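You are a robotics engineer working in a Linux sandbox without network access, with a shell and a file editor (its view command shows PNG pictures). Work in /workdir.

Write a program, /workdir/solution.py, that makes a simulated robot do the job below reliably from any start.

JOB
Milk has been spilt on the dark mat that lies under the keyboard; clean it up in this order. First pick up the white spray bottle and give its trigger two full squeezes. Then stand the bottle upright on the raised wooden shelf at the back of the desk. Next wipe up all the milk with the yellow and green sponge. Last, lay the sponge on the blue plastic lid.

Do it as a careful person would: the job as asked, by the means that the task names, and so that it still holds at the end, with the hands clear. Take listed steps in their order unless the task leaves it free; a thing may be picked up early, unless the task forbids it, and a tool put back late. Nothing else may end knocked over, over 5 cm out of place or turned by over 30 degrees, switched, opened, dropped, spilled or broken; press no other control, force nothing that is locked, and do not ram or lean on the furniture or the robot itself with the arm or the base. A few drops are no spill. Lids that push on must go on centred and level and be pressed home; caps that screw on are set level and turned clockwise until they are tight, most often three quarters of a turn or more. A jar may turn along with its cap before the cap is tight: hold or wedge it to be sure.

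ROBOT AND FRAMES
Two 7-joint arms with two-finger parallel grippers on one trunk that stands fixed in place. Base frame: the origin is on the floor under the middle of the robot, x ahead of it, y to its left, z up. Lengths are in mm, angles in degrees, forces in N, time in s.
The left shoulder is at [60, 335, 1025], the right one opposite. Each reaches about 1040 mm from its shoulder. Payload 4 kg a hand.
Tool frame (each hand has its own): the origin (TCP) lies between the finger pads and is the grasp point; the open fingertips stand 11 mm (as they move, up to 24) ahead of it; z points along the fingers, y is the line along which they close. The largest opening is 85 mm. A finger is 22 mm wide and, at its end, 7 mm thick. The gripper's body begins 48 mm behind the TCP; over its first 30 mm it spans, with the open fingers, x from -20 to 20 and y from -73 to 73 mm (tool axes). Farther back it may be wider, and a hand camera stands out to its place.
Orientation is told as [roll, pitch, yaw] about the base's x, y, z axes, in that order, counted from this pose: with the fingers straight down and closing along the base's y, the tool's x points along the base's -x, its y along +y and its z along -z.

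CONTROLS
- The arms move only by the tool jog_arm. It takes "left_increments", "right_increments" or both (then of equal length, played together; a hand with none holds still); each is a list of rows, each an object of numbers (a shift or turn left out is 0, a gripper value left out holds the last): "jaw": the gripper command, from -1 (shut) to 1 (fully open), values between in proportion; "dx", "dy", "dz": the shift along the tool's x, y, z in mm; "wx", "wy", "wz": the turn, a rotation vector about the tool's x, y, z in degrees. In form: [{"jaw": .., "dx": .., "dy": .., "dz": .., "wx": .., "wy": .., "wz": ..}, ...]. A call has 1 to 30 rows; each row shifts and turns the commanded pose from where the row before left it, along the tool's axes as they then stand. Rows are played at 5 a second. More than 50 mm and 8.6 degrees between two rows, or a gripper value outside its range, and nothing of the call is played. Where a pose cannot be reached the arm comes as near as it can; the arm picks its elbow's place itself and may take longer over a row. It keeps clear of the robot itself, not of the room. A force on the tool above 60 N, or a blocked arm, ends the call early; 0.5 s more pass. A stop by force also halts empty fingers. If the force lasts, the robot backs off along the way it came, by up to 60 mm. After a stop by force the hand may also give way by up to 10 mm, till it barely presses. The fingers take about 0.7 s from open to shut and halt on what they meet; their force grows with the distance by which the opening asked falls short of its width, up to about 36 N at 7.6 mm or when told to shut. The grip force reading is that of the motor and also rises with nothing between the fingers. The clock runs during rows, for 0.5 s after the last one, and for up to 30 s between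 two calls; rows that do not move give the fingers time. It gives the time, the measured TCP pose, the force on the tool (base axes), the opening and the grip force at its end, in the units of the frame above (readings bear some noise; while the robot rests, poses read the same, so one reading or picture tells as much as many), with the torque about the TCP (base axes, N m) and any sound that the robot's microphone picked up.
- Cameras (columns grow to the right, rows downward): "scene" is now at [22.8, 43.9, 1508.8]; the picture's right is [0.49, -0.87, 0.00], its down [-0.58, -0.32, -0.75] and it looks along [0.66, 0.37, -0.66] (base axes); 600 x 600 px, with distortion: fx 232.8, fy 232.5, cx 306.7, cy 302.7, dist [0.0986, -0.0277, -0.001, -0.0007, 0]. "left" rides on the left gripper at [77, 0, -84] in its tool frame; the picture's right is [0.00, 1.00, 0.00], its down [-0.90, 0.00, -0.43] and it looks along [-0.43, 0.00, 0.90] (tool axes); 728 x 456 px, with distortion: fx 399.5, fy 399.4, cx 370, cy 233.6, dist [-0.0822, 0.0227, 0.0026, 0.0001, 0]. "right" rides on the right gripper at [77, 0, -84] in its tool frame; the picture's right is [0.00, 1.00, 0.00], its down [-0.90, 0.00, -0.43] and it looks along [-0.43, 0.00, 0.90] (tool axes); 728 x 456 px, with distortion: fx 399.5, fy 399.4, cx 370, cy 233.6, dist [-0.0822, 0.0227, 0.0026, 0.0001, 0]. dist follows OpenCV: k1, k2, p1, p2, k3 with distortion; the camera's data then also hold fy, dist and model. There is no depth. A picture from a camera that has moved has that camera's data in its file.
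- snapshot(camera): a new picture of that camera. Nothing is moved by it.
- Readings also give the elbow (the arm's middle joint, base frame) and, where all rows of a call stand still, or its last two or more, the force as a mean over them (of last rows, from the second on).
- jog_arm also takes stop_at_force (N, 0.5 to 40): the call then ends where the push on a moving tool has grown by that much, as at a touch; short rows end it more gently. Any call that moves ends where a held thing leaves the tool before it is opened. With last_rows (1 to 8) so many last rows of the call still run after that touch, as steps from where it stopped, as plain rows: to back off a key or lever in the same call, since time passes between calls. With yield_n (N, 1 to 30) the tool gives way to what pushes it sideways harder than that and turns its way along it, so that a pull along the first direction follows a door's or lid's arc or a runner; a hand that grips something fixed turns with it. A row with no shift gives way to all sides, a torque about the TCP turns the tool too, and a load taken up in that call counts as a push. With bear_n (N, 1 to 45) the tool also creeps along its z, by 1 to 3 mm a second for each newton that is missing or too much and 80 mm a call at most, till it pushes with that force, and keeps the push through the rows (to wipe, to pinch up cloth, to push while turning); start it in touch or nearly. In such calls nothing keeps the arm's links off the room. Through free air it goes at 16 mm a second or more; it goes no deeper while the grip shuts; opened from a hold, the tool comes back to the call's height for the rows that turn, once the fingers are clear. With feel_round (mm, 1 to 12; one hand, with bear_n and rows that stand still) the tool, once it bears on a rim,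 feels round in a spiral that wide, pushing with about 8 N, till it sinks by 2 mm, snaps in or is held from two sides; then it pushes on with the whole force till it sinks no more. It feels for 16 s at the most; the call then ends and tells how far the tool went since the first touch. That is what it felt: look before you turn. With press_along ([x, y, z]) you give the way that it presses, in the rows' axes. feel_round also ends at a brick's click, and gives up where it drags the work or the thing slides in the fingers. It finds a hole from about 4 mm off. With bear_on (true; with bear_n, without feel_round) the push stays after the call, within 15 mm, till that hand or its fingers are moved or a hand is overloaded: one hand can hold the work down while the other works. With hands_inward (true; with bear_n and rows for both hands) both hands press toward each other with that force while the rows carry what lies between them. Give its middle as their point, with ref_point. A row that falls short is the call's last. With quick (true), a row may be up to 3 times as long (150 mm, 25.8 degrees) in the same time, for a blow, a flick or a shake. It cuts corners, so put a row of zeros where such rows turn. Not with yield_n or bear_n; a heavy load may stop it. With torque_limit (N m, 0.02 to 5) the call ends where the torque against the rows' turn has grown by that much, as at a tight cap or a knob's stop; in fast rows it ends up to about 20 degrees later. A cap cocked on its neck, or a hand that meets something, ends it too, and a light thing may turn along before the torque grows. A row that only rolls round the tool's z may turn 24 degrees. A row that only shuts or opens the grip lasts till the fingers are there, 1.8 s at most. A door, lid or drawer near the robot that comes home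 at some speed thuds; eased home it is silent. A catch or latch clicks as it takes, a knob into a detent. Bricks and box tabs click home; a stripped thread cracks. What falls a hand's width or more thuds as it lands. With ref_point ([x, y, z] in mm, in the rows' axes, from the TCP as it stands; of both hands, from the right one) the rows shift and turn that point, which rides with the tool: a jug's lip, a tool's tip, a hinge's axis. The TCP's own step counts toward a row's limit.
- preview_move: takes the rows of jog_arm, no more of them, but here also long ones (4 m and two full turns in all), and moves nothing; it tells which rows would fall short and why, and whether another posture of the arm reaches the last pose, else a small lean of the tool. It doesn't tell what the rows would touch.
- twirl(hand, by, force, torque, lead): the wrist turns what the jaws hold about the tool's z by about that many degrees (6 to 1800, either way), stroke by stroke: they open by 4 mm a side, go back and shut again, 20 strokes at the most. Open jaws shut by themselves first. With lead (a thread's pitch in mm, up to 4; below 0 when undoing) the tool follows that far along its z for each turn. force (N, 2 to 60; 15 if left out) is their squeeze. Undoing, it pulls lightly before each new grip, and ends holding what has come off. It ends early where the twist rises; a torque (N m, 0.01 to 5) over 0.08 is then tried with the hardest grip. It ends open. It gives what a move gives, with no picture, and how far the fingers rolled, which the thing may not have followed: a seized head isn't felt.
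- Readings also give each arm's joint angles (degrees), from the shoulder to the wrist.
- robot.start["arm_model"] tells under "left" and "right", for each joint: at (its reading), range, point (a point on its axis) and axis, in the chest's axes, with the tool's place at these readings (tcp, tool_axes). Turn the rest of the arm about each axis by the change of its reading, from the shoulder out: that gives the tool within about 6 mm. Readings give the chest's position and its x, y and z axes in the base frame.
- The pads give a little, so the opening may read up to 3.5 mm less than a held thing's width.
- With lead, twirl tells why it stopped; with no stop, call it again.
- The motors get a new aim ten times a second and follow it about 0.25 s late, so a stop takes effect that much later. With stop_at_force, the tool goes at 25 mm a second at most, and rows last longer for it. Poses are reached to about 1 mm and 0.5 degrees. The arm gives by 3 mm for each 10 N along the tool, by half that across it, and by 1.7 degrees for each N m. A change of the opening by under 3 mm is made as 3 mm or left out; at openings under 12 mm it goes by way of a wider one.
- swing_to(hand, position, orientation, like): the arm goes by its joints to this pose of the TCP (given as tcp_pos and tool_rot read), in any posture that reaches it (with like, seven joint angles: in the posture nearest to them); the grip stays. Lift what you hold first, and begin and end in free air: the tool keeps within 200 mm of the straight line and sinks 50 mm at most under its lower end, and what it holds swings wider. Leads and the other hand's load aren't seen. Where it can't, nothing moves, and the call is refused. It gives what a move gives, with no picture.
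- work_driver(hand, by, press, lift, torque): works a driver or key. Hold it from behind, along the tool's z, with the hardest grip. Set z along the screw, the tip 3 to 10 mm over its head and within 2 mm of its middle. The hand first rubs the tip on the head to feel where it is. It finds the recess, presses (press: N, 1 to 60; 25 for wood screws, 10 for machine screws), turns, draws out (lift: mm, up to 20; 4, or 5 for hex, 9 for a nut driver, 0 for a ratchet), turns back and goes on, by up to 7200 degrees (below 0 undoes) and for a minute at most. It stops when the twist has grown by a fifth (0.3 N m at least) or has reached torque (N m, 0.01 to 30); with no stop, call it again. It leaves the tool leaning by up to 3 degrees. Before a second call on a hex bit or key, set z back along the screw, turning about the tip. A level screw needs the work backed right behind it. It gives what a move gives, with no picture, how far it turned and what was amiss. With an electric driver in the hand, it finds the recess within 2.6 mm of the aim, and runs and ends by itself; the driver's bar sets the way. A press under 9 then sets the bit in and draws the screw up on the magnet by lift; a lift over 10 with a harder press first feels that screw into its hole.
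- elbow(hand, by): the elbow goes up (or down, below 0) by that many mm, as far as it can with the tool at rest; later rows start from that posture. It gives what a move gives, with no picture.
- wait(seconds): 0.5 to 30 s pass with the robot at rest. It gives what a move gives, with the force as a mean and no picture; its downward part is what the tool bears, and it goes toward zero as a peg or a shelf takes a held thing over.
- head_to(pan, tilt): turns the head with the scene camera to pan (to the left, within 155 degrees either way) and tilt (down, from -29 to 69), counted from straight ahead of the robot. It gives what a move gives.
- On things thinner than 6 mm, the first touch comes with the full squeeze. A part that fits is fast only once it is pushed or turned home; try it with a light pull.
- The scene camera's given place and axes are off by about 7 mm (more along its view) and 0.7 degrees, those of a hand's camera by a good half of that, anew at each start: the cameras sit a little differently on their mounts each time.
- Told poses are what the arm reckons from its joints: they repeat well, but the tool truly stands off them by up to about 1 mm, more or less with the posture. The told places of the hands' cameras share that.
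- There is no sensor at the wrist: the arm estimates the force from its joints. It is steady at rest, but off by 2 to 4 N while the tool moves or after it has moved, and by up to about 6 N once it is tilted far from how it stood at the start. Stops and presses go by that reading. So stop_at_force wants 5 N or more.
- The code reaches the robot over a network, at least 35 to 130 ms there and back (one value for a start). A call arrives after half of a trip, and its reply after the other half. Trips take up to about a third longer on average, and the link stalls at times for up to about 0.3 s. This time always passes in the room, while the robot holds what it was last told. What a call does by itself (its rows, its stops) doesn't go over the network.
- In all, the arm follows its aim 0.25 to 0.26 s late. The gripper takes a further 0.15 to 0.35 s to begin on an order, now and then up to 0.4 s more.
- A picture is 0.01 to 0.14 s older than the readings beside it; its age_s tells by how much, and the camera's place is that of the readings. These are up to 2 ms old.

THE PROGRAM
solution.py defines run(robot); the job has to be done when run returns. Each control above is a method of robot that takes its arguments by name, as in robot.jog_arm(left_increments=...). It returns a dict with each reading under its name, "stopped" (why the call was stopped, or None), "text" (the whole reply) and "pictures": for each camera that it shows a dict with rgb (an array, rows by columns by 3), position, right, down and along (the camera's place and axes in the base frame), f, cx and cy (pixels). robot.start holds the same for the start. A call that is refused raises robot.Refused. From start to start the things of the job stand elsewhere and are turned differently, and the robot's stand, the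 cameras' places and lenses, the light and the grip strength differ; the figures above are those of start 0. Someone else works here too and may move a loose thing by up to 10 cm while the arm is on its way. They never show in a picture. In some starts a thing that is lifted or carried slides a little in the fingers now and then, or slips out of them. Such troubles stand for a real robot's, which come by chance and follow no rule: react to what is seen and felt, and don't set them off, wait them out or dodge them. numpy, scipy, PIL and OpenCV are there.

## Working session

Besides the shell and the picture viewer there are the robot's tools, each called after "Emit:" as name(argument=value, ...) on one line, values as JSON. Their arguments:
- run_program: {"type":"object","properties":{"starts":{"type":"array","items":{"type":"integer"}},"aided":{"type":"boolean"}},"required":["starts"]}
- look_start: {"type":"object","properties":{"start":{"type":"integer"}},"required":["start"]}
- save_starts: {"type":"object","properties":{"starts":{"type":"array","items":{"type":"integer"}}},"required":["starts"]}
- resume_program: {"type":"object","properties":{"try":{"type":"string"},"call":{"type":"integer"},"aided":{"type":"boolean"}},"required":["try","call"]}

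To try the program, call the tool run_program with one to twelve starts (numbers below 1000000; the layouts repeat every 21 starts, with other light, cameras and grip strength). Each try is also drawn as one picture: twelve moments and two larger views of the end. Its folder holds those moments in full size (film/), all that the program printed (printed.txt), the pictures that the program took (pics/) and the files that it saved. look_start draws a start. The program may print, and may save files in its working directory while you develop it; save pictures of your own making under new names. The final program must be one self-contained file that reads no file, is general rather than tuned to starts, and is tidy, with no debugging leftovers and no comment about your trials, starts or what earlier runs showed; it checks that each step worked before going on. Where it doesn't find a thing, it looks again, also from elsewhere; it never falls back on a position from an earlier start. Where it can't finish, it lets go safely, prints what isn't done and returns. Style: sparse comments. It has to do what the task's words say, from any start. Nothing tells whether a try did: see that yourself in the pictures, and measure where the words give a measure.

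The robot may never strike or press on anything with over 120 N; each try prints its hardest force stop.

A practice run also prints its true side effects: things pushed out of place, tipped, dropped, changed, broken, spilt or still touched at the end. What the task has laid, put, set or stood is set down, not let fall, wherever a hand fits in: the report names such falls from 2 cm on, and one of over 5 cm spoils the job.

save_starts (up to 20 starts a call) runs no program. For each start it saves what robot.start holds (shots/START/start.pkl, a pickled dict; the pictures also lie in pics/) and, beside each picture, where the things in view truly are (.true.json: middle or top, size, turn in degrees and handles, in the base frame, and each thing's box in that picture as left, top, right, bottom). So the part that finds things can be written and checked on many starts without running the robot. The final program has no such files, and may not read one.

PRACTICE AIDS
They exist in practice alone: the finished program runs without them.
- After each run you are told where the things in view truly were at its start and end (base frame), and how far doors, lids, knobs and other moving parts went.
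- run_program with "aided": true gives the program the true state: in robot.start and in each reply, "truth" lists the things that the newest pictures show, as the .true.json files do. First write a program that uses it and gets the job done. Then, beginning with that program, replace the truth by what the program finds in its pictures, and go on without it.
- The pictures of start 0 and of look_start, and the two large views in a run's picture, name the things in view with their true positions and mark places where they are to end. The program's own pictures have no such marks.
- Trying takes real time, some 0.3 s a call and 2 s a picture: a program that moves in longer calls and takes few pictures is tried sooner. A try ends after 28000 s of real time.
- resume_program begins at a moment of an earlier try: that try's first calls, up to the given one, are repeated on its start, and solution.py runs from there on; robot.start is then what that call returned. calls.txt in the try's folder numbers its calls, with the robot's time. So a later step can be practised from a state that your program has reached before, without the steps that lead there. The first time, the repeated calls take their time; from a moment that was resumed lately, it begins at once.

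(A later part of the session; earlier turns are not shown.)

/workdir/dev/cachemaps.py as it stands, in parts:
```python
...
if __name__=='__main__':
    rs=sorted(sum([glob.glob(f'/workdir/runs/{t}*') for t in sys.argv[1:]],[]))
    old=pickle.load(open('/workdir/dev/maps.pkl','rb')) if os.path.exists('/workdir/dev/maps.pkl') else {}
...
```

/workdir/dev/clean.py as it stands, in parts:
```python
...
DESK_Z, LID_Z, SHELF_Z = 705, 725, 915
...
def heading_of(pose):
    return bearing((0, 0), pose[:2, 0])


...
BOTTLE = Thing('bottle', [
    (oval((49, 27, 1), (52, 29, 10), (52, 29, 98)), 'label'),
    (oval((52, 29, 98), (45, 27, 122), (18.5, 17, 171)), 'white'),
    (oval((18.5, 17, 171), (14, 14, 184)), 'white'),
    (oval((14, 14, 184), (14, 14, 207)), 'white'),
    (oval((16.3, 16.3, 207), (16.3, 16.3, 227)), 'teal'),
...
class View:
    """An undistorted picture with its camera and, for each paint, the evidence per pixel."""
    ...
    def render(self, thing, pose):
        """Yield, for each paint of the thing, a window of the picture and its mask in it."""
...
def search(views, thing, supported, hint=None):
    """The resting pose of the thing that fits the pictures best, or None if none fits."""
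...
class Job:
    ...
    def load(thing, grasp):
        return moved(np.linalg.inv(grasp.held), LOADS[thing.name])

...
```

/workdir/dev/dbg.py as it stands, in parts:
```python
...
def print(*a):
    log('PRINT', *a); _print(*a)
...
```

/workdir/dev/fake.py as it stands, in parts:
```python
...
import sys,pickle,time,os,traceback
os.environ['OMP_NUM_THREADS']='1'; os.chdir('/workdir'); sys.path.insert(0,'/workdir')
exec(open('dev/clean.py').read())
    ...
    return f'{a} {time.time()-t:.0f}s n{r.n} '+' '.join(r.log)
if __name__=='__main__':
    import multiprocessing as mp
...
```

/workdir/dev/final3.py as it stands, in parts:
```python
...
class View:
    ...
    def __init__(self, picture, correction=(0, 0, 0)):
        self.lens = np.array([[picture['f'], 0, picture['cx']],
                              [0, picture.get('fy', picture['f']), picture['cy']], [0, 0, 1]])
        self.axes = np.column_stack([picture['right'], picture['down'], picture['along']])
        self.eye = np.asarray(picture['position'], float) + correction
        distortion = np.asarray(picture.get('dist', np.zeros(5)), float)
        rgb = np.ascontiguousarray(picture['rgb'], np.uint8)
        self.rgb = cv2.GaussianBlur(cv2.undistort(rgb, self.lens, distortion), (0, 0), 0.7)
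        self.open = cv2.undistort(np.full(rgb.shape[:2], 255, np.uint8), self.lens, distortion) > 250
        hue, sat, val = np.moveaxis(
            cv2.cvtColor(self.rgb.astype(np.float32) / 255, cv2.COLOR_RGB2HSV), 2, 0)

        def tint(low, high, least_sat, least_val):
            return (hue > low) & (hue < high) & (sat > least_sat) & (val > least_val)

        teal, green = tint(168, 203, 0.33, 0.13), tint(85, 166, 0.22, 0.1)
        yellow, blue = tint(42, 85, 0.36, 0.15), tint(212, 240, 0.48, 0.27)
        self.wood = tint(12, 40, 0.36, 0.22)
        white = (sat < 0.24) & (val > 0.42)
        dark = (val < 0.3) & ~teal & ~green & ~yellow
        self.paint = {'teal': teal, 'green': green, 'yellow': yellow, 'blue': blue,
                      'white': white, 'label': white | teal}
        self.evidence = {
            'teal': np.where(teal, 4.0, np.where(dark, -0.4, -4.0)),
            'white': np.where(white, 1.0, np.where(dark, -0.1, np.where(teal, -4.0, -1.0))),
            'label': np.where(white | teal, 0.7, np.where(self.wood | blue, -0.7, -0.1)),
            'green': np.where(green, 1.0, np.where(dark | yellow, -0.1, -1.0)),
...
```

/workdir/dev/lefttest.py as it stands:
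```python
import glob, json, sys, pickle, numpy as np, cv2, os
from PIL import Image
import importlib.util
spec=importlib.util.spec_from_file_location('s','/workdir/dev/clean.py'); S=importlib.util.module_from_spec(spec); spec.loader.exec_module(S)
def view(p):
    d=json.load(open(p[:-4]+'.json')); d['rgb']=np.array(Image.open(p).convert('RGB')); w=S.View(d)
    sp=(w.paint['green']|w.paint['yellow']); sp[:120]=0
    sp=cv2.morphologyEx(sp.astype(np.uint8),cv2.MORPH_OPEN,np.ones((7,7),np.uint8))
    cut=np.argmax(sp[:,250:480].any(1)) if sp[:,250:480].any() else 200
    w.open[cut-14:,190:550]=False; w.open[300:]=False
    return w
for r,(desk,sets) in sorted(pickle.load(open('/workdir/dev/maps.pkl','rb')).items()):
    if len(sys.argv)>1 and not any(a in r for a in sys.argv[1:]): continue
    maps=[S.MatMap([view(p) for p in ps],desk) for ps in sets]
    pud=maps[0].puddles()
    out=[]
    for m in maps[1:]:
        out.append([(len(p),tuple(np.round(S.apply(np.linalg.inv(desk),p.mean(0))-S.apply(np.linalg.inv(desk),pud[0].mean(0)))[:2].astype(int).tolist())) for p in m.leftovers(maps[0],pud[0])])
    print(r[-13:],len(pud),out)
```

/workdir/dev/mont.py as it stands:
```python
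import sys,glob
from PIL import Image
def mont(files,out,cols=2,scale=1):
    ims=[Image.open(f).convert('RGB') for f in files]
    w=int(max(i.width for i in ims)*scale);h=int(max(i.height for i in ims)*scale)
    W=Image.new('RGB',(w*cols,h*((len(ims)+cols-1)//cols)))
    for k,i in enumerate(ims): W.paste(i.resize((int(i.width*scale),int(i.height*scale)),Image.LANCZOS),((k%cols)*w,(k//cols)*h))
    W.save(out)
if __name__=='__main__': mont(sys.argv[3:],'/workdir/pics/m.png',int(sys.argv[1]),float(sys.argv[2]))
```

Emit:
run_program(starts=[5000,5001,5002,5003,5004,5005,5006,5007,5008,5009,5010,5011])

```text
start 5000: the program ran to its end; ended at 332 s after 180 calls; force stops 0; side effects: none; picture: runs/033_start5000/film.png
truly, at the start (base frame, mm): spray bottle middle [658.0, 218.0, 840.0], turned 97.0 degrees; spray bottle trigger middle [662.0, 182.0, 930.0], turned to -0.0 degrees (shut 0.0, open 20.0); desk shelf top [849.0, 651.0, 915.0], turned -45.0 degrees; sponge middle [537.0, 89.0, 721.0]; box lid middle [474.0, 445.0, 717.0], turned 45.0 degrees
truly, at the end (base frame, mm): spray bottle middle [850.0, 652.0, 1050.0], turned 164.0 degrees; spray bottle trigger middle [885.0, 643.0, 1140.0], turned to -0.0 degrees (shut 0.0, open 20.0); desk shelf top [849.0, 651.0, 915.0], turned -45.0 degrees; sponge middle [496.0, 418.0, 741.0]; box lid middle [474.0, 445.0, 717.0], turned 45.0 degrees
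truly, parts that move: spray bottle trigger turns from 0 (shut) to 20 (open) degrees: -0 at the start, -0 to 20 on the way, -0 at the end; control key slides from 0 (shut) to 4 (open) mm: -0 at the start, -0 to -0 on the way, -0 at the end; shift key slides from 0 (shut) to 4 (open) mm: -0 at the start, -0 to -0 on the way, -0 at the end; loudspeaker volume knob turns from 0 (shut) to 270 (open) degrees: 0 at the start, 0 to 0 on the way, 0 at the end; caps lock key slides from 0 (shut) to 4 (open) mm: -0 at the start, -0 to -0 on the way, -0 at the end; function key slides from 0 (shut) to 4 (open) mm: -0 at the start, -0 to -0 on the way, -0 at the end; tab key slides from 0 (shut) to 4 (open) mm: -0 at the start, -0 to -0 on the way, -0 at the end; tick key slides from 0 (shut) to 4 (open) mm: -0 at the start, -0 to -0 on the way, -0 at the end

start 5001: the program ran to its end; ended at 314 s after 161 calls; force stops 0; side effects: none; picture: runs/033_start5001/film.png
truly, at the start (base frame, mm): spray bottle middle [839.0, 370.0, 840.0], turned 44.0 degrees; spray bottle trigger middle [812.0, 345.0, 930.0], turned to -0.0 degrees (shut 0.0, open 20.0); sponge middle [618.0, 115.0, 721.0]; box lid middle [509.0, 410.0, 717.0], turned 45.0 degrees
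truly, at the end (base frame, mm): spray bottle middle [862.0, 621.0, 1050.0], turned 102.0 degrees; spray bottle trigger middle [870.0, 585.0, 1140.0], turned to -0.0 degrees (shut 0.0, open 20.0); sponge middle [534.0, 390.0, 741.0]; box lid middle [509.0, 410.0, 717.0], turned 45.0 degrees
truly, parts that move: spray bottle trigger turns from 0 (shut) to 20 (open) degrees: -0 at the start, -0 to 20 on the way, -0 at the end; loudspeaker volume knob turns from 0 (shut) to 270 (open) degrees: 0 at the start, 0 to 0 on the way, 0 at the end; space key slides from 0 (shut) to 4 (open) mm: -0 at the start, -0 to -0 on the way, -0 at the end; second alt key slides from 0 (shut) to 4 (open) mm: -0 at the start, -0 to -0 on the way, -0 at the end; menu key slides from 0 (shut) to 4 (open) mm: -0 at the start, -0 to -0 on the way, -0 at the end; dot key slides from 0 (shut) to 4 (open) mm: -0 at the start, -0 to -0 on the way, -0 at the end; second control key slides from 0 (shut) to 4 (open) mm: -0 at the start, -0 to -0 on the way, -0 at the end; second shift key slides from 0 (shut) to 4 (open) mm: -0 at the start, -0 to -0 on the way, -0 at the end

start 5002: the program ran to its end; ended at 295 s after 149 calls; force stops 0; side effects: none; picture: runs/033_start5002/film.png
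truly, at the start (base frame, mm): spray bottle middle [579.0, 220.0, 840.0], turned 132.0 degrees; spray bottle trigger middle [603.0, 193.0, 930.0], turned to -0.0 degrees (shut 0.0, open 20.0); sponge middle [749.0, 262.0, 721.0]; box lid middle [474.0, 446.0, 717.0], turned 45.0 degrees
truly, at the end (base frame, mm): spray bottle middle [825.0, 665.0, 1050.0], turned -174.0 degrees; desk shelf top [848.0, 651.0, 915.0], turned -45.0 degrees; sponge middle [521.0, 394.0, 741.0]; box lid middle [474.0, 446.0, 717.0], turned 45.0 degrees
truly, parts that move: spray bottle trigger turns from 0 (shut) to 20 (open) degrees: -0 at the start, -0 to 20 on the way, -0 at the end; space key slides from 0 (shut) to 4 (open) mm: -0 at the start, -0 to -0 on the way, -0 at the end; alt key slides from 0 (shut) to 4 (open) mm: -0 at the start, -0 to -0 on the way, -0 at the end; function key slides from 0 (shut) to 4 (open) mm: -0 at the start, -0 to -0 on the way, -0 at the end; second alt key slides from 0 (shut) to 4 (open) mm: -0 at the start, -0 to -0 on the way, -0 at the end; control key slides from 0 (shut) to 4 (open) mm: -0 at the start, -0 to -0 on the way, -0 at the end; letter v key slides from 0 (shut) to 4 (open) mm: -0 at the start, -0 to -0 on the way, -0 at the end; letter b key slides from 0 (shut) to 4 (open) mm: -0 at the start, -0 to -0 on the way, -0 at the end

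start 5003: the program ran to its end; ended at 270 s after 142 calls; force stops 0; side effects: none; picture: runs/033_start5003/film.png
truly, at the start (base frame, mm): spray bottle middle [358.0, -789.0, 840.0], turned 99.0 degrees; desk shelf top [686.0, -884.0, 915.0], turned -135.0 degrees; sponge middle [226.0, -561.0, 721.0]; box lid middle [481.0, -509.0, 717.0], turned -45.0 degrees
truly, at the end (base frame, mm): spray bottle middle [699.0, -882.0, 1050.0], turned 98.0 degrees; spray bottle trigger middle [704.0, -918.0, 1140.0], turned to -0.0 degrees (shut 0.0, open 20.0); desk shelf top [686.0, -884.0, 915.0], turned -135.0 degrees; sponge middle [410.0, -537.0, 741.0]; box lid middle [481.0, -509.0, 717.0], turned -45.0 degrees
truly, parts that move: loudspeaker volume knob turns from 0 (shut) to 270 (open) degrees: 0 at the start, 0 to 0 on the way, 0 at the end; spray bottle trigger turns from 0 (shut) to 20 (open) degrees: -0 at the start, -0 to 20 on the way, -0 at the end; control key slides from 0 (shut) to 4 (open) mm: -0 at the start, -0 to -0 on the way, -0 at the end; shift key slides from 0 (shut) to 4 (open) mm: -0 at the start, -0 to -0 on the way, -0 at the end; caps lock key slides from 0 (shut) to 4 (open) mm: -0 at the start, -0 to -0 on the way, -0 at the end; function key slides from 0 (shut) to 4 (open) mm: -0 at the start, -0 to -0 on the way, -0 at the end; tab key slides from 0 (shut) to 4 (open) mm: -0 at the start, -0 to -0 on the way, -0 at the end; tick key slides from 0 (shut) to 4 (open) mm: -0 at the start, -0 to -0 on the way, -0 at the end

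start 5004: the program ran to its end; ended at 275 s after 138 calls; force stops 0; side effects: none; picture: runs/033_start5004/film.png
truly, at the start (base frame, mm): spray bottle middle [409.0, -844.0, 840.0], turned -163.0 degrees; sponge middle [187.0, -536.0, 721.0]; box lid middle [481.0, -509.0, 717.0], turned -45.0 degrees
truly, at the end (base frame, mm): spray bottle middle [692.0, -877.0, 1050.0], turned 114.0 degrees; spray bottle trigger middle [707.0, -910.0, 1140.0], turned to -0.0 degrees (shut 0.0, open 20.0); sponge middle [424.0, -561.0, 742.0]; box lid middle [481.0, -509.0, 717.0], turned -45.0 degrees
truly, parts that move: spray bottle trigger turns from 0 (shut) to 20 (open) degrees: -0 at the start, -0 to 20 on the way, -0 at the end; loudspeaker volume knob turns from 0 (shut) to 270 (open) degrees: 0 at the start, 0 to 0 on the way, 0 at the end; control key slides from 0 (shut) to 4 (open) mm: -0 at the start, -0 to -0 on the way, -0 at the end; letter b key slides from 0 (shut) to 4 (open) mm: -0 at the start, -0 to -0 on the way, -0 at the end; space key slides from 0 (shut) to 4 (open) mm: -0 at the start, -0 to -0 on the way, -0 at the end; letter h key slides from 0 (shut) to 4 (open) mm: -0 at the start, -0 to -0 on the way, -0 at the end; letter n key slides from 0 (shut) to 4 (open) mm: -0 at the start, -0 to -0 on the way, -0 at the end; letter j key slides from 0 (shut) to 4 (open) mm: -0 at the start, -0 to -0 on the way, -0 at the end

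start 5005: the program ran to its end; ended at 282 s after 144 calls; force stops 0; side effects: none; picture: runs/033_start5005/film.png
truly, at the start (base frame, mm): spray bottle middle [684.0, 253.0, 840.0], turned 43.0 degrees; spray bottle trigger middle [657.0, 228.0, 930.0], turned to -0.0 degrees (shut 0.0, open 20.0); sponge middle [579.0, 155.0, 721.0]; box lid middle [509.0, 481.0, 717.0], turned 45.0 degrees
truly, at the end (base frame, mm): spray bottle middle [860.0, 666.0, 1050.0], turned 145.0 degrees; spray bottle trigger middle [890.0, 644.0, 1140.0], turned to -0.0 degrees (shut 0.0, open 20.0); sponge middle [532.0, 409.0, 741.0]; box lid middle [509.0, 481.0, 717.0], turned 45.0 degrees
truly, parts that move: spray bottle trigger turns from 0 (shut) to 20 (open) degrees: -0 at the start, -0 to 20 on the way, -0 at the end; control key slides from 0 (shut) to 4 (open) mm: -0 at the start, -0 to -0 on the way, -0 at the end; loudspeaker volume knob turns from 0 (shut) to 270 (open) degrees: 0 at the start, 0 to 0 on the way, 0 at the end; shift key slides from 0 (shut) to 4 (open) mm: -0 at the start, -0 to -0 on the way, -0 at the end; function key slides from 0 (shut) to 4 (open) mm: -0 at the start, -0 to -0 on the way, -0 at the end; caps lock key slides from 0 (shut) to 4 (open) mm: -0 at the start, -0 to -0 on the way, -0 at the end; alt key slides from 0 (shut) to 4 (open) mm: -0 at the start, -0 to -0 on the way, -0 at the end; letter z key slides from 0 (shut) to 4 (open) mm: -0 at the start, -0 to -0 on the way, -0 at the end

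start 5006: the program ran to its end; ended at 294 s after 146 calls; force stops 0; side effects: none; picture: runs/033_start5006/film.png
truly, at the start (base frame, mm): spray bottle middle [694.0, 268.0, 840.0], turned -48.0 degrees; spray bottle trigger middle [669.0, 295.0, 930.0], turned to -0.0 degrees (shut 0.0, open 20.0); desk shelf top [884.0, 615.0, 915.0], turned -45.0 degrees; sponge middle [627.0, 80.0, 721.0]; box lid middle [509.0, 410.0, 717.0], turned 45.0 degrees
truly, at the end (base frame, mm): spray bottle middle [855.0, 606.0, 1050.0], turned 146.0 degrees; spray bottle trigger middle [885.0, 586.0, 1140.0], turned to -0.0 degrees (shut 0.0, open 20.0); sponge middle [585.0, 383.0, 742.0]; box lid middle [509.0, 410.0, 717.0], turned 45.0 degrees
truly, parts that move: spray bottle trigger turns from 0 (shut) to 20 (open) degrees: -0 at the start, -0 to 20 on the way, -0 at the end; loudspeaker volume knob turns from 0 (shut) to 270 (open) degrees: 0 at the start, 0 to 0 on the way, 0 at the end; control key slides from 0 (shut) to 4 (open) mm: -0 at the start, -0 to -0 on the way, -0 at the end; shift key slides from 0 (shut) to 4 (open) mm: -0 at the start, -0 to -0 on the way, -0 at the end; function key slides from 0 (shut) to 4 (open) mm: -0 at the start, -0 to -0 on the way, -0 at the end; caps lock key slides from 0 (shut) to 4 (open) mm: -0 at the start, -0 to -0 on the way, -0 at the end; alt key slides from 0 (shut) to 4 (open) mm: -0 at the start, -0 to -0 on the way, -0 at the end; letter z key slides from 0 (shut) to 4 (open) mm: -0 at the start, -0 to -0 on the way, -0 at the end

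start 5007: the program ran to its end; ended at 277 s after 143 calls; force stops 0; side effects: none; picture: runs/033_start5007/film.png
truly, at the start (base frame, mm): spray bottle middle [710.0, 272.0, 840.0], turned -9.0 degrees; spray bottle trigger middle [674.0, 278.0, 930.0], turned to -0.0 degrees (shut 0.0, open 20.0); sponge middle [560.0, 163.0, 721.0]; box lid middle [509.0, 410.0, 717.0], turned 45.0 degrees
truly, at the end (base frame, mm): spray bottle middle [861.0, 629.0, 1050.0], turned 125.0 degrees; spray bottle trigger middle [882.0, 599.0, 1140.0], turned to -0.0 degrees (shut 0.0, open 20.0); desk shelf top [884.0, 615.0, 915.0], turned -45.0 degrees; sponge middle [506.0, 375.0, 741.0]; box lid middle [509.0, 410.0, 717.0], turned 45.0 degrees
truly, parts that move: spray bottle trigger turns from 0 (shut) to 20 (open) degrees: -0 at the start, -0 to 20 on the way, -0 at the end; loudspeaker volume knob turns from 0 (shut) to 270 (open) degrees: 0 at the start, 0 to 0 on the way, 0 at the end; control key slides from 0 (shut) to 4 (open) mm: -0 at the start, -0 to -0 on the way, -0 at the end; shift key slides from 0 (shut) to 4 (open) mm: -0 at the start, -0 to -0 on the way, -0 at the end; function key slides from 0 (shut) to 4 (open) mm: -0 at the start, -0 to -0 on the way, -0 at the end; caps lock key slides from 0 (shut) to 4 (open) mm: -0 at the start, -0 to -0 on the way, -0 at the end; alt key slides from 0 (shut) to 4 (open) mm: -0 at the start, -0 to -0 on the way, -0 at the end; tab key slides from 0 (shut) to 4 (open) mm: -0 at the start, -0 to -0 on the way, -0 at the end

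start 5008: the program ran to its end; ended at 289 s after 152 calls; force stops 0; side effects: none; picture: runs/033_start5008/film.png
truly, at the start (base frame, mm): spray bottle middle [769.0, 514.0, 840.0], turned -166.0 degrees; sponge middle [706.0, 371.0, 721.0]; box lid middle [438.0, 622.0, 717.0], turned 45.0 degrees
truly, at the end (base frame, mm): spray bottle middle [790.0, 824.0, 1050.0], turned -131.0 degrees; sponge middle [501.0, 590.0, 741.0]; box lid middle [438.0, 622.0, 717.0], turned 45.0 degrees
truly, parts that move: spray bottle trigger turns from 0 (shut) to 20 (open) degrees: -0 at the start, -0 to 20 on the way, -0 at the end; loudspeaker volume knob turns from 0 (shut) to 270 (open) degrees: 0 at the start, 0 to 0 on the way, 0 at the end; control key slides from 0 (shut) to 4 (open) mm: -0 at the start, -0 to -0 on the way, -0 at the end; shift key slides from 0 (shut) to 4 (open) mm: -0 at the start, -0 to -0 on the way, -0 at the end; function key slides from 0 (shut) to 4 (open) mm: -0 at the start, -0 to -0 on the way, -0 at the end; caps lock key slides from 0 (shut) to 4 (open) mm: -0 at the start, -0 to -0 on the way, -0 at the end; tab key slides from 0 (shut) to 4 (open) mm: -0 at the start, -0 to -0 on the way, -0 at the end; letter z key slides from 0 (shut) to 4 (open) mm: -0 at the start, -0 to -0 on the way, -0 at the end
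Trouble while squeezing the trigger twice: the left arm did not get there: stopped in row 6 (left hand): the held thing left the tool; the commanded pose is now the measured one.

start 5009: the program ran to its end; ended at 254 s after 130 calls; force stops 0; side effects: none; picture: runs/033_start5009/film.png
truly, at the start (base frame, mm): spray bottle middle [658.0, 346.0, 840.0], turned 90.0 degrees; spray bottle trigger middle [658.0, 310.0, 930.0], turned to -0.0 degrees (shut 0.0, open 20.0); desk shelf top [848.0, 722.0, 915.0], turned -45.0 degrees; sponge middle [537.0, 232.0, 721.0]; box lid middle [474.0, 516.0, 717.0], turned 45.0 degrees
truly, at the end (base frame, mm): spray bottle middle [825.0, 716.0, 1050.0], turned -149.0 degrees; sponge middle [473.0, 464.0, 741.0]; box lid middle [474.0, 516.0, 717.0], turned 45.0 degrees
truly, parts that move: spray bottle trigger turns from 0 (shut) to 20 (open) degrees: -0 at the start, -0 to 20 on the way, -0 at the end; loudspeaker volume knob turns from 0 (shut) to 270 (open) degrees: 0 at the start, 0 to 0 on the way, 0 at the end; control key slides from 0 (shut) to 4 (open) mm: -0 at the start, -0 to -0 on the way, -0 at the end; shift key slides from 0 (shut) to 4 (open) mm: -0 at the start, -0 to -0 on the way, -0 at the end; function key slides from 0 (shut) to 4 (open) mm: -0 at the start, -0 to -0 on the way, -0 at the end; alt key slides from 0 (shut) to 4 (open) mm: -0 at the start, -0 to -0 on the way, -0 at the end; caps lock key slides from 0 (shut) to 4 (open) mm: -0 at the start, -0 to -0 on the way, -0 at the end; space key slides from 0 (shut) to 4 (open) mm: -0 at the start, -0 to -0 on the way, -0 at the end

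start 5010: the program ran to its end; ended at 307 s after 168 calls; force stops 0; side effects: none; picture: runs/033_start5010/film.png
truly, at the start (base frame, mm): spray bottle middle [516.0, 177.0, 840.0], turned -19.0 degrees; spray bottle trigger middle [481.0, 189.0, 930.0], turned to -0.0 degrees (shut 0.0, open 20.0); desk shelf top [848.0, 651.0, 915.0], turned -45.0 degrees; sponge middle [634.0, 297.0, 721.0]; box lid middle [474.0, 446.0, 717.0], turned 45.0 degrees
truly, at the end (base frame, mm): spray bottle middle [848.0, 657.0, 1050.0], turned -177.0 degrees; spray bottle trigger middle [885.0, 659.0, 1140.0], turned to -0.0 degrees (shut 0.0, open 20.0); desk shelf top [848.0, 651.0, 915.0], turned -45.0 degrees; sponge middle [549.0, 420.0, 741.0]; box lid middle [474.0, 446.0, 717.0], turned 45.0 degrees
truly, parts that move: spray bottle trigger turns from 0 (shut) to 20 (open) degrees: -0 at the start, -0 to 20 on the way, -0 at the end; space key slides from 0 (shut) to 4 (open) mm: -0 at the start, -0 to -0 on the way, -0 at the end; second alt key slides from 0 (shut) to 4 (open) mm: -0 at the start, -0 to -0 on the way, -0 at the end; alt key slides from 0 (shut) to 4 (open) mm: -0 at the start, -0 to -0 on the way, -0 at the end; letter n key slides from 0 (shut) to 4 (open) mm: -0 at the start, -0 to -0 on the way, -0 at the end; letter b key slides from 0 (shut) to 4 (open) mm: -0 at the start, -0 to -0 on the way, -0 at the end; letter m key slides from 0 (shut) to 4 (open) mm: -0 at the start, -0 to -0 on the way, -0 at the end; menu key slides from 0 (shut) to 4 (open) mm: -0 at the start, -0 to -0 on the way, -0 at the end

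start 5011: the program ran to its end; ended at 319 s after 162 calls; force stops 0; side effects: none; picture: runs/033_start5011/film.png
truly, at the start (base frame, mm): spray bottle middle [797.0, 341.0, 840.0], turned 72.0 degrees; spray bottle trigger middle [786.0, 306.0, 930.0], turned to -0.0 degrees (shut 0.0, open 20.0); desk shelf top [848.0, 651.0, 915.0], turned -45.0 degrees; sponge middle [611.0, 307.0, 721.0]; box lid middle [474.0, 446.0, 717.0], turned 45.0 degrees
truly, at the end (base frame, mm): spray bottle middle [844.0, 657.0, 1050.0], turned -175.0 degrees; spray bottle trigger middle [881.0, 660.0, 1140.0], turned to -0.0 degrees (shut 0.0, open 20.0); desk shelf top [848.0, 651.0, 915.0], turned -45.0 degrees; sponge middle [521.0, 391.0, 741.0]; box lid middle [473.0, 446.0, 717.0], turned 45.0 degrees
truly, parts that move: spray bottle trigger turns from 0 (shut) to 20 (open) degrees: -0 at the start, -0 to 20 on the way, -0 at the end; loudspeaker volume knob turns from 0 (shut) to 270 (open) degrees: 0 at the start, 0 to 0 on the way, 0 at the end; control key slides from 0 (shut) to 4 (open) mm: -0 at the start, -0 to -0 on the way, -0 at the end; caps lock key slides from 0 (shut) to 4 (open) mm: -0 at the start, -0 to -0 on the way, -0 at the end; shift key slides from 0 (shut) to 4 (open) mm: -0 at the start, -0 to -0 on the way, -0 at the end; tab key slides from 0 (shut) to 4 (open) mm: -0 at the start, -0 to -0 on the way, -0 at the end; tick key slides from 0 (shut) to 4 (open) mm: -0 at the start, -0 to -0 on the way, -0 at the end; volume control dial turns from 0 (shut) to 240 (open) degrees: 120 at the start, 120 to 120 on the way, 120 at the end
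```

```bash
cd /workdir; python3 dev/diffall.py 033; cp pics/m.png pics/d.png; python3 dev/cachemaps.py 033; python3 dev/lefttest.py 033_; python3 dev/verify.py 033; python3 - <<'E'
from PIL import Image
a,b=Image.open('pics/d.png'),Image.open('pics/m.png')
W=Image.new('RGB',(a.width,a.height+b.height)); W.paste(a,(0,0)); W.paste(b,(0,a.height)); W.save('pics/m.png')
E
```

```text
12
36
033_start5000 1 [[]]
033_start5001 1 [[]]
033_start5002 1 [[]]
033_start5003 1 [[]]
033_start5004 1 [[]]
033_start5005 1 [[]]
033_start5006 1 [[]]
033_start5007 1 [[]]
033_start5008 1 [[]]
033_start5009 1 [[]]
033_start5010 1 [[]]
033_start5011 1 [[]]
12
```

View /workdir/pics/m.png

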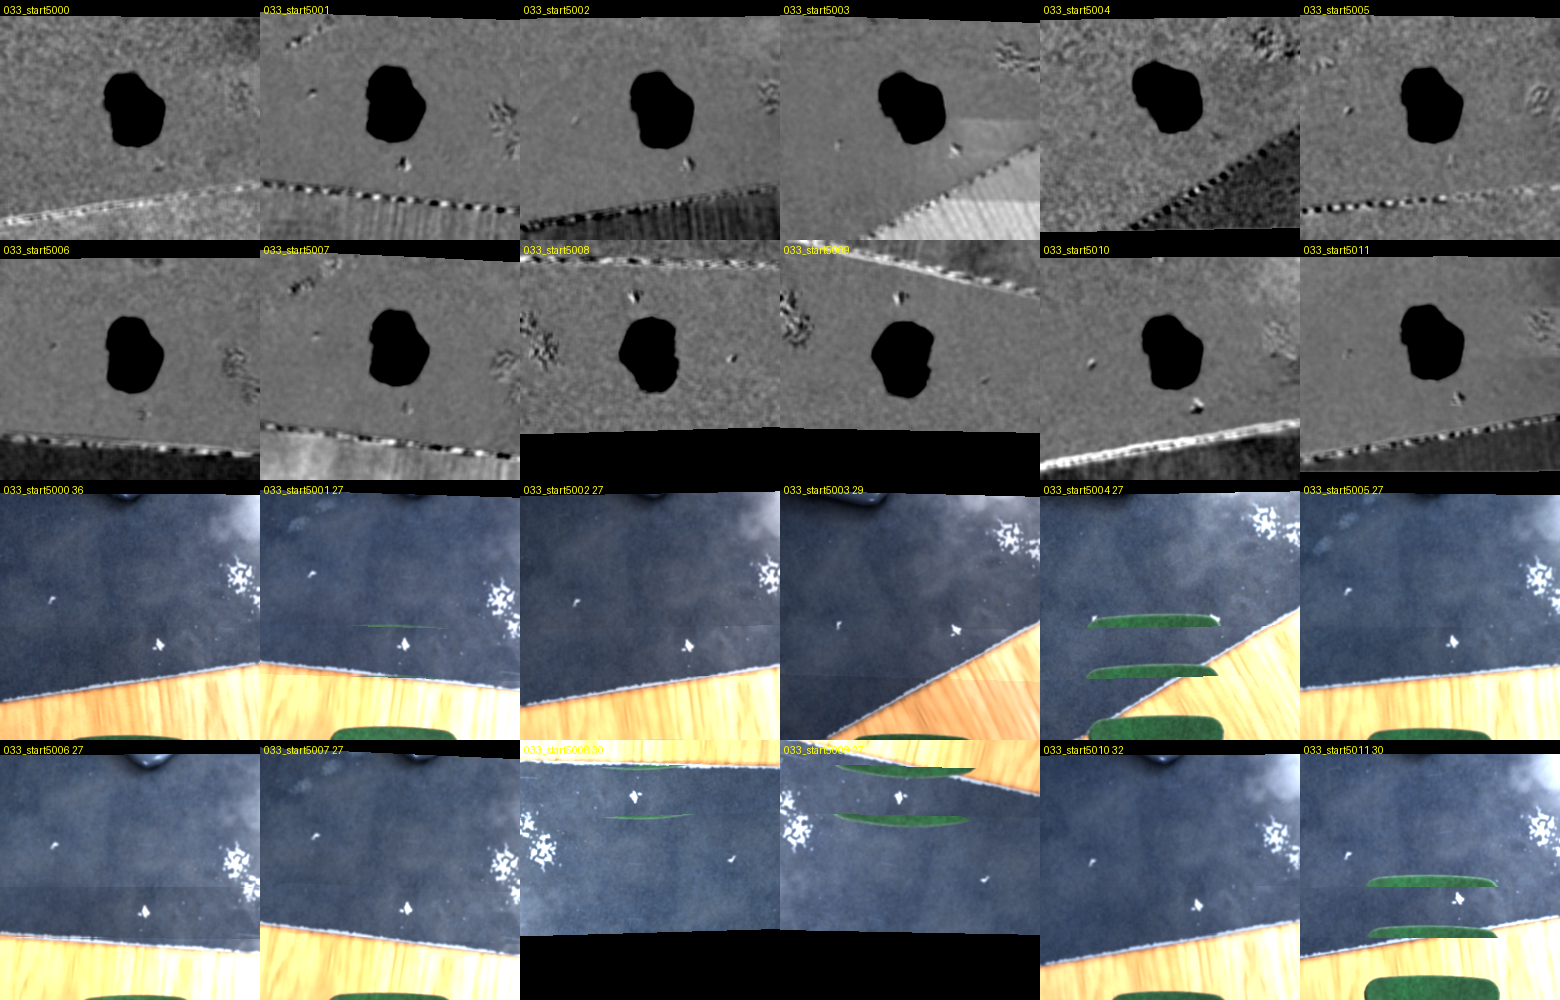

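```bash
cd /workdir; ls runs/033_start5008/pics | grep png | tr '\n' ' '; echo; ls runs/033_start5000/pics | grep png | tr '\n' ' '; echo; python3 dev/mont.py 5 0.45 $(ls runs/033_start5008/pics/*.png | sed -n '4,13p') $(ls runs/033_start5000/pics/*.png | sed -n '4,23p')
```

```text
000_left.png 000_right.png 000_scene.png 008_left.png 013_left.png 017_left.png 031_left.png 036_left.png 039_left.png 052_right.png 056_right.png 075_right.png 084_left.png 089_left.png 092_left.png 109_left.png 112_left.png 117_left.png 120_left.png 129_left.png 132_left.png 135_left.png 159_left.png 162_left.png 165_left.png 167_left.png 171_scene.png 179_left.png 181_left.png 184_scene.png 
000_left.png 000_right.png 000_scene.png 007_left.png 012_left.png 016_left.png 028_right.png 032_right.png 051_right.png 061_left.png 066_left.png 069_left.png 073_left.png 080_left.png 084_left.png 087_left.png 092_left.png 095_left.png 099_left.png 112_left.png 116_left.png 132_left.png 142_left.png 147_left.png 150_left.png 158_left.png 161_left.png 164_left.png 188_left.png 191_left.png 194_left.png 196_left.png 199_scene.png 208_left.png 210_left.png 213_scene.png 
```

View /workdir/pics/m.png

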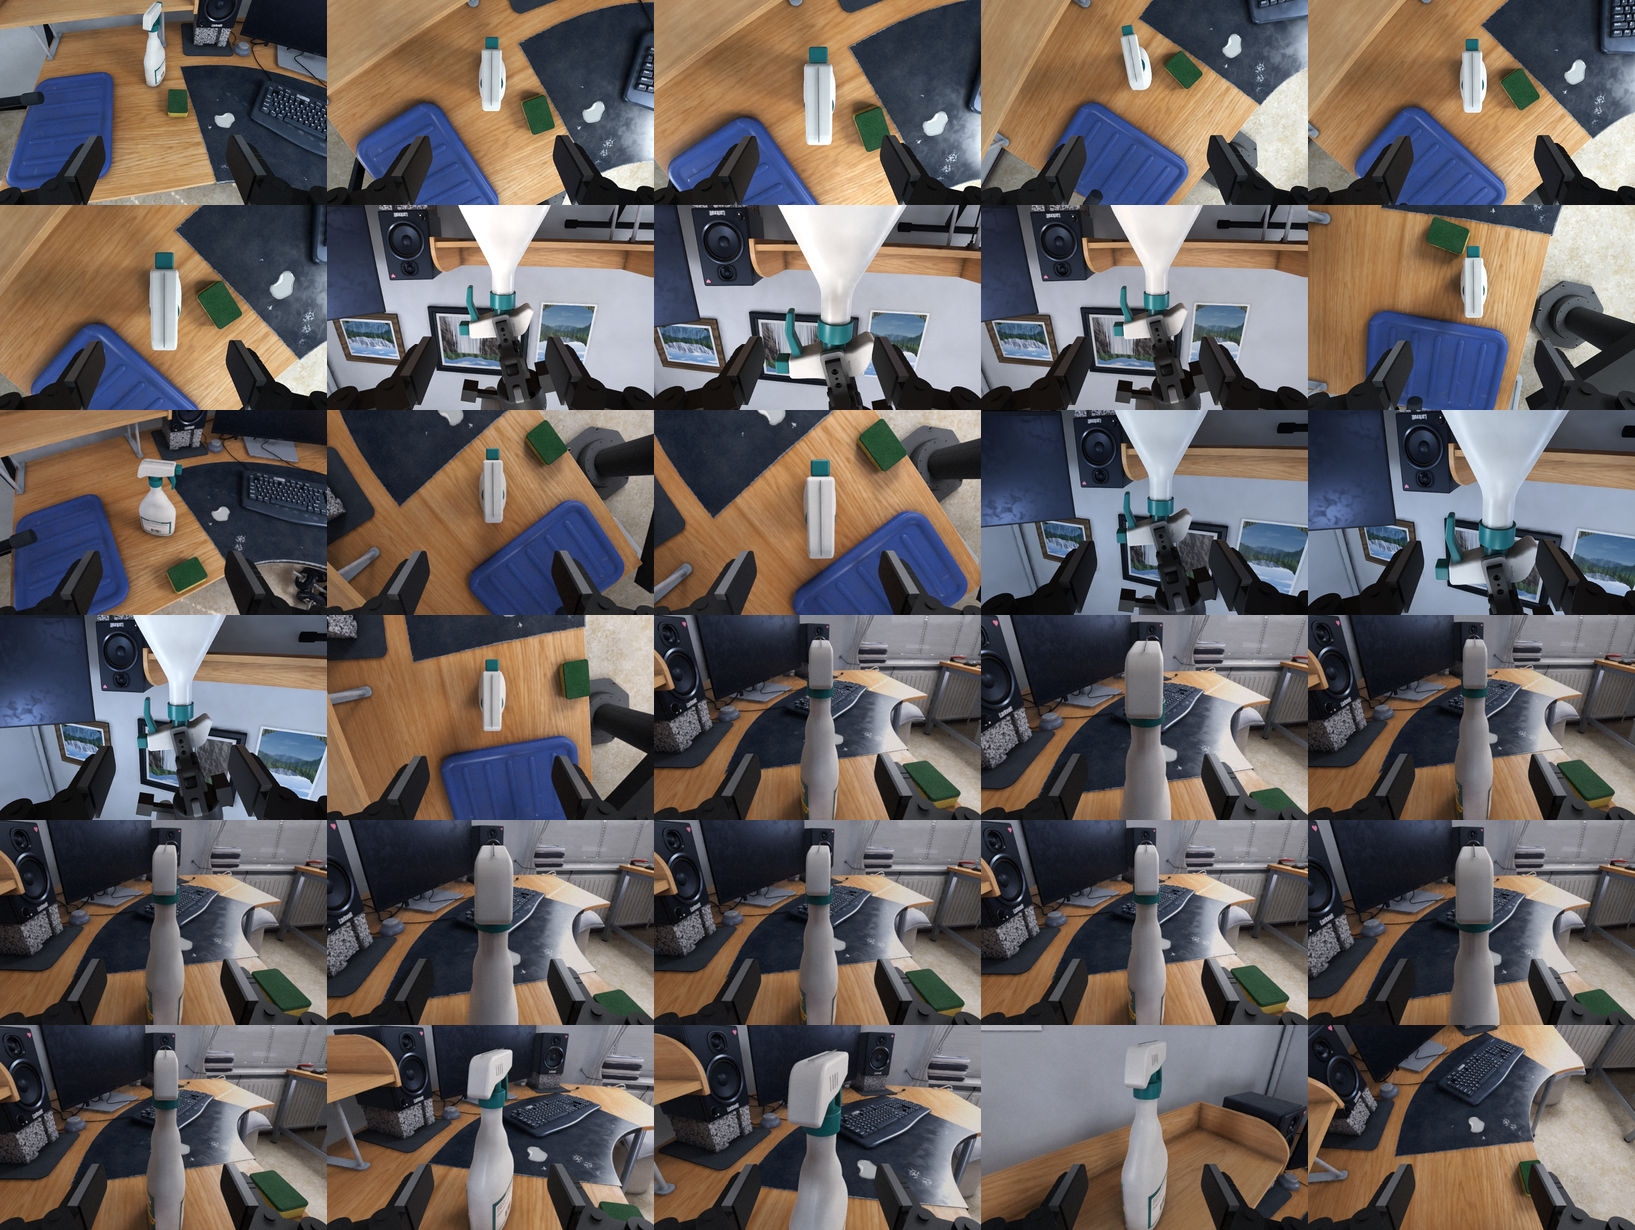

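```bash
cd /workdir; cat > dev/t30.py <<'E'
import glob, json, sys, numpy as np, cv2
from PIL import Image
exec(open('/workdir/dev/clean.py').read())
np.set_printoptions(precision=1, suppress=True)
def view(p):
    d=json.load(open(p[:-4]+'.json')); d['rgb']=np.array(Image.open(p).convert('RGB')); return View(d)
hint=None
for n in sys.argv[2:]:
    v=view(glob.glob(f'/workdir/runs/{sys.argv[1]}/pics/{n}_*.png')[0])
    p=search([v],BOTTLE,lambda pose,h:h==DESK_Z,hint)
    q=p if p is not None else hint
    hits={paint: v.paint[paint][w][m] for paint,w,m in v.render(BOTTLE,q)}
    val=v.rgb.max(2)/255; sat=1-v.rgb.min(2)/np.maximum(v.rgb.max(2),1)
    st={paint:(np.percentile(val[w][m],[10,50,90]).round(2).tolist(),np.percentile(sat[w][m],[50,90]).round(2).tolist()) for paint,w,m in v.render(BOTTLE,q) if m.any() and paint!='label'}
    print(n,None if p is None else (p[:3,3],round(heading_of(p))),{k:(x.size,round(float(x.mean()),2)) for k,x in hits.items() if x.size},st)
    if p is not None: hint=p
E
python3 dev/t30.py 033_start5000 061 066 069 073 080 084 087 092 095 099 112 116
```

```text
061 (array([696. , 242.7, 705. ]), 124) {'teal': (924, 0.76), 'white': (6780, 0.95)} {'teal': ([0.31, 0.39, 0.51], [0.7, 0.75]), 'white': ([0.51, 0.74, 0.87], [0.02, 0.12])}
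066 (array([693.9, 244.8, 705. ]), 127) {'label': (5625, 0.65), 'teal': (1721, 0.62), 'white': (20717, 0.67)} {'teal': ([0.14, 0.21, 0.35], [0.57, 0.77]), 'white': ([0.35, 0.47, 0.67], [0.05, 0.11])}
069 None {'teal': (2224, 0.41), 'white': (36062, 0.61)} {'teal': ([0.12, 0.21, 0.34], [0.5, 0.78]), 'white': ([0.34, 0.45, 0.69], [0.04, 0.15])}
073 (array([694.9, 243.7, 705. ]), 127) {'label': (5817, 0.62), 'teal': (1700, 0.58), 'white': (20528, 0.59)} {'teal': ([0.13, 0.2, 0.33], [0.59, 0.77]), 'white': ([0.33, 0.45, 0.64], [0.05, 0.11])}
080 None {'label': (5439, 0.49), 'teal': (1684, 0.51), 'white': (21094, 0.54)} {'teal': ([0.12, 0.2, 0.34], [0.59, 0.78]), 'white': ([0.32, 0.44, 0.62], [0.05, 0.1])}
084 None {'teal': (2277, 0.32), 'white': (36155, 0.54)} {'teal': ([0.11, 0.19, 0.33], [0.42, 0.78]), 'white': ([0.33, 0.44, 0.67], [0.04, 0.15])}
087 (array([694.4, 244.6, 705. ]), 124) {'label': (5350, 0.56), 'teal': (1750, 0.56), 'white': (21305, 0.59)} {'teal': ([0.13, 0.22, 0.36], [0.58, 0.77]), 'white': ([0.33, 0.45, 0.65], [0.05, 0.11])}
092 (array([693.8, 245.6, 705. ]), 128) {'label': (5399, 0.65), 'teal': (1757, 0.61), 'white': (21298, 0.69)} {'teal': ([0.14, 0.22, 0.38], [0.56, 0.75]), 'white': ([0.36, 0.52, 0.69], [0.05, 0.11])}
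095 None {'teal': (2378, 0.3), 'white': (35975, 0.5)} {'teal': ([0.11, 0.18, 0.33], [0.43, 0.79]), 'white': ([0.31, 0.43, 0.65], [0.05, 0.16])}
099 (array([694.1, 245.2, 705. ]), 126) {'label': (5383, 0.6), 'teal': (1689, 0.59), 'white': (21085, 0.63)} {'teal': ([0.13, 0.19, 0.35], [0.58, 0.76]), 'white': ([0.33, 0.49, 0.64], [0.05, 0.11])}
112 (array([689.8, 245.4, 705. ]), 126) {'label': (6560, 0.92), 'teal': (3048, 0.76), 'white': (25058, 0.93)} {'teal': ([0.19, 0.33, 0.47], [0.65, 0.78]), 'white': ([0.46, 0.67, 0.8], [0.04, 0.07])}
116 (array([692.9, 243.3, 705. ]), 126) {'label': (69, 0.67), 'teal': (4380, 0.78), 'white': (40368, 0.85)} {'teal': ([0.2, 0.29, 0.42], [0.69, 0.82]), 'white': ([0.37, 0.57, 0.76], [0.04, 0.1])}
```

```bash
cd /workdir; cat > dev/t31.py <<'E'
import os; os.environ['OMP_NUM_THREADS']='1'
import glob, json, sys, numpy as np, cv2, pickle
from PIL import Image
from multiprocessing import Pool
src=open('/workdir/dev/final3.py').read()
cv2.setNumThreads(1)
def variant(name):
    s=src
    if name=='grey':
        s=s.replace("white = (sat < 0.24) & (val > 0.42)","white = ((sat < 0.24) & (val > 0.42)) | ((sat < 0.12) & (val > 0.3))").replace("tint(168, 203, 0.33, 0.13)","tint(168, 203, 0.33, 0.1)")
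    if name.startswith('norm'):
        s=s.replace("        def tint(low","        val = val / min(1, np.percentile(val, 90) / %s)\n\n        def tint(low"%name[4:])
    g={}; exec(s,g); return g
V={n:variant(n) for n in sys.argv[1].split(',')}; G=variant('base')
def load(p):
    d=json.load(open(p[:-4]+'.json')); d['rgb']=np.array(Image.open(p).convert('RGB')); return d
def one(r):
    ps=sorted(glob.glob(r+'/pics/*.png')); J=[json.load(open(p[:-4]+'.json')) for p in ps]
    neck=[i for i,j in enumerate(J) if -0.5<j['along'][2]<-0.4 and j['position'][2]<1000 and 'scene' not in ps[i]]
    if not neck: return r,{}
    ok=lambda pose,h:h==705
    out={n:[0,0,0,0,0,[]] for n in V}; truth=None; g=np.random.default_rng(1)
    for i in neck:
        if i-1 not in neck:
            truth=G['search']([G['View'](load(ps[i-1]))],G['BOTTLE'],ok)
            if truth is None: truth=G['search']([G['View'](load(ps[i]))],G['BOTTLE'],ok)
        if truth is None: continue
        hints=[G['shift'](*(g.uniform(25,100)*np.array([np.cos(a),np.sin(a)])))@truth for a in g.uniform(0,6.28,2)]
        for n,S in V.items():
            v=S['View'](load(ps[i])); p=S['search']([v],S['BOTTLE'],ok,truth); o=out[n]; o[0]+=1
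            if p is None: o[1]+=1
            else: o[5].append(S['gap'](p,truth)); o[2]+=S['gap'](p,truth)[0]>15 or S['gap'](p,truth)[1]>12
            for h in hints:
                p=S['search']([v],S['BOTTLE'],ok,h)
                if p is None: o[3]+=1
                elif S['gap'](p,truth)[0]>18: o[4]+=1
    return r,out
if __name__=='__main__':
    rs=sorted(sum([glob.glob(f'/workdir/runs/{t}*') for t in sys.argv[2:]],[]))
    with Pool(os.cpu_count()) as p: res=p.map(one,rs,1)
    for n in V:
        T=np.sum([o[n][:5] for r,o in res if o],0); E=np.array(sum([o[n][5] for r,o in res if o],[]))
        print(n,'n,none,off,moved-none,moved-wrong',T,'err p50,p90',np.percentile(E,[50,90],axis=0).round(1).tolist(),[(r[-4:],o[n][1],int(o[n][2]),o[n][4]) for r,o in res if o and (o[n][1] or o[n][2] or o[n][4])])
E
nproc; time python3 dev/t31.py base,grey,norm0.85 022 023 031 032 033
```

```text
2
base n,none,off,moved-none,moved-wrong [96  5  9 14 14] err p50,p90 [[4.4, 1.5], [13.6, 7.7]] [('4003', 0, 4, 8), ('4004', 0, 1, 2), ('4005', 0, 1, 2), ('4011', 0, 1, 2), ('4012', 1, 0, 0), ('4014', 0, 1, 0), ('5000', 4, 0, 0), ('5011', 0, 1, 0)]
grey n,none,off,moved-none,moved-wrong [96  0  9  1 14] err p50,p90 [[5.3, 1.2], [13.4, 6.7]] [('4003', 0, 4, 8), ('4004', 0, 1, 2), ('4005', 0, 1, 2), ('4011', 0, 1, 2), ('4014', 0, 1, 0), ('5011', 0, 1, 0)]
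norm0.85 n,none,off,moved-none,moved-wrong [96  0  9  2 15] err p50,p90 [[5.3, 1.2], [12.8, 6.7]] [('4003', 0, 4, 8), ('4004', 0, 1, 2), ('4005', 0, 1, 2), ('4006', 0, 0, 1), ('4011', 0, 1, 2), ('4014', 0, 1, 0), ('5011', 0, 1, 0)]
real	1m55.157s
user	3m46.242s
sys	0m0.963s
```

```bash
cd /workdir; ls shots | wc -l; ls shots/0 shots/0/pics; ls runs/030_start3005/pics | head -8; cat tab.py | head -20
```

```text
40
shots/0:
pics
start.pkl

shots/0/pics:
000_left.json
000_left.png
000_left.true.json
000_right.json
000_right.png
000_right.true.json
000_scene.json
000_scene.png
000_scene.true.json
000_left.json
000_left.png
000_right.json
000_right.png
000_scene.json
000_scene.png
009_left.json
009_left.png
import json,pickle,sys,numpy as np
def truth(i):
    d={}
    for c in ['scene','left','right']:
        for t in json.load(open(f'shots/{i}/pics/000_{c}.true.json'))['things']: d[t['name']]=t
    return d
if __name__=='__main__':
  for i in range(int(sys.argv[1]),int(sys.argv[2])):
    d=truth(i); s=pickle.load(open(f'shots/{i}/start.pkl','rb'))
    b=d.get('spray bottle',{});sh=d.get('desk shelf',{});sp=d.get('sponge',{});l=d.get('box lid',{});tr=d.get('spray bottle trigger',{})
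    I=lambda v: None if v is None else [int(x) for x in v]
    print(i,'B',I(b.get('centre')),b.get('yaw'),I(b.get('size')),'Sh',I(sh.get('top')),sh.get('yaw'),'Sp',I(sp.get('centre')),'L',I(l.get('centre')),l.get('yaw'),'| L',I(s['left_tcp_pos']),I(s['left_tool_rot'])[2],'R',I(s['right_tcp_pos']),I(s['right_tool_rot'])[2],s['head pan, tilt'],int(s['chest position'][2]), [k for k in d if k not in('spray bottle','desk shelf','sponge','box lid','spray bottle trigger')])
```

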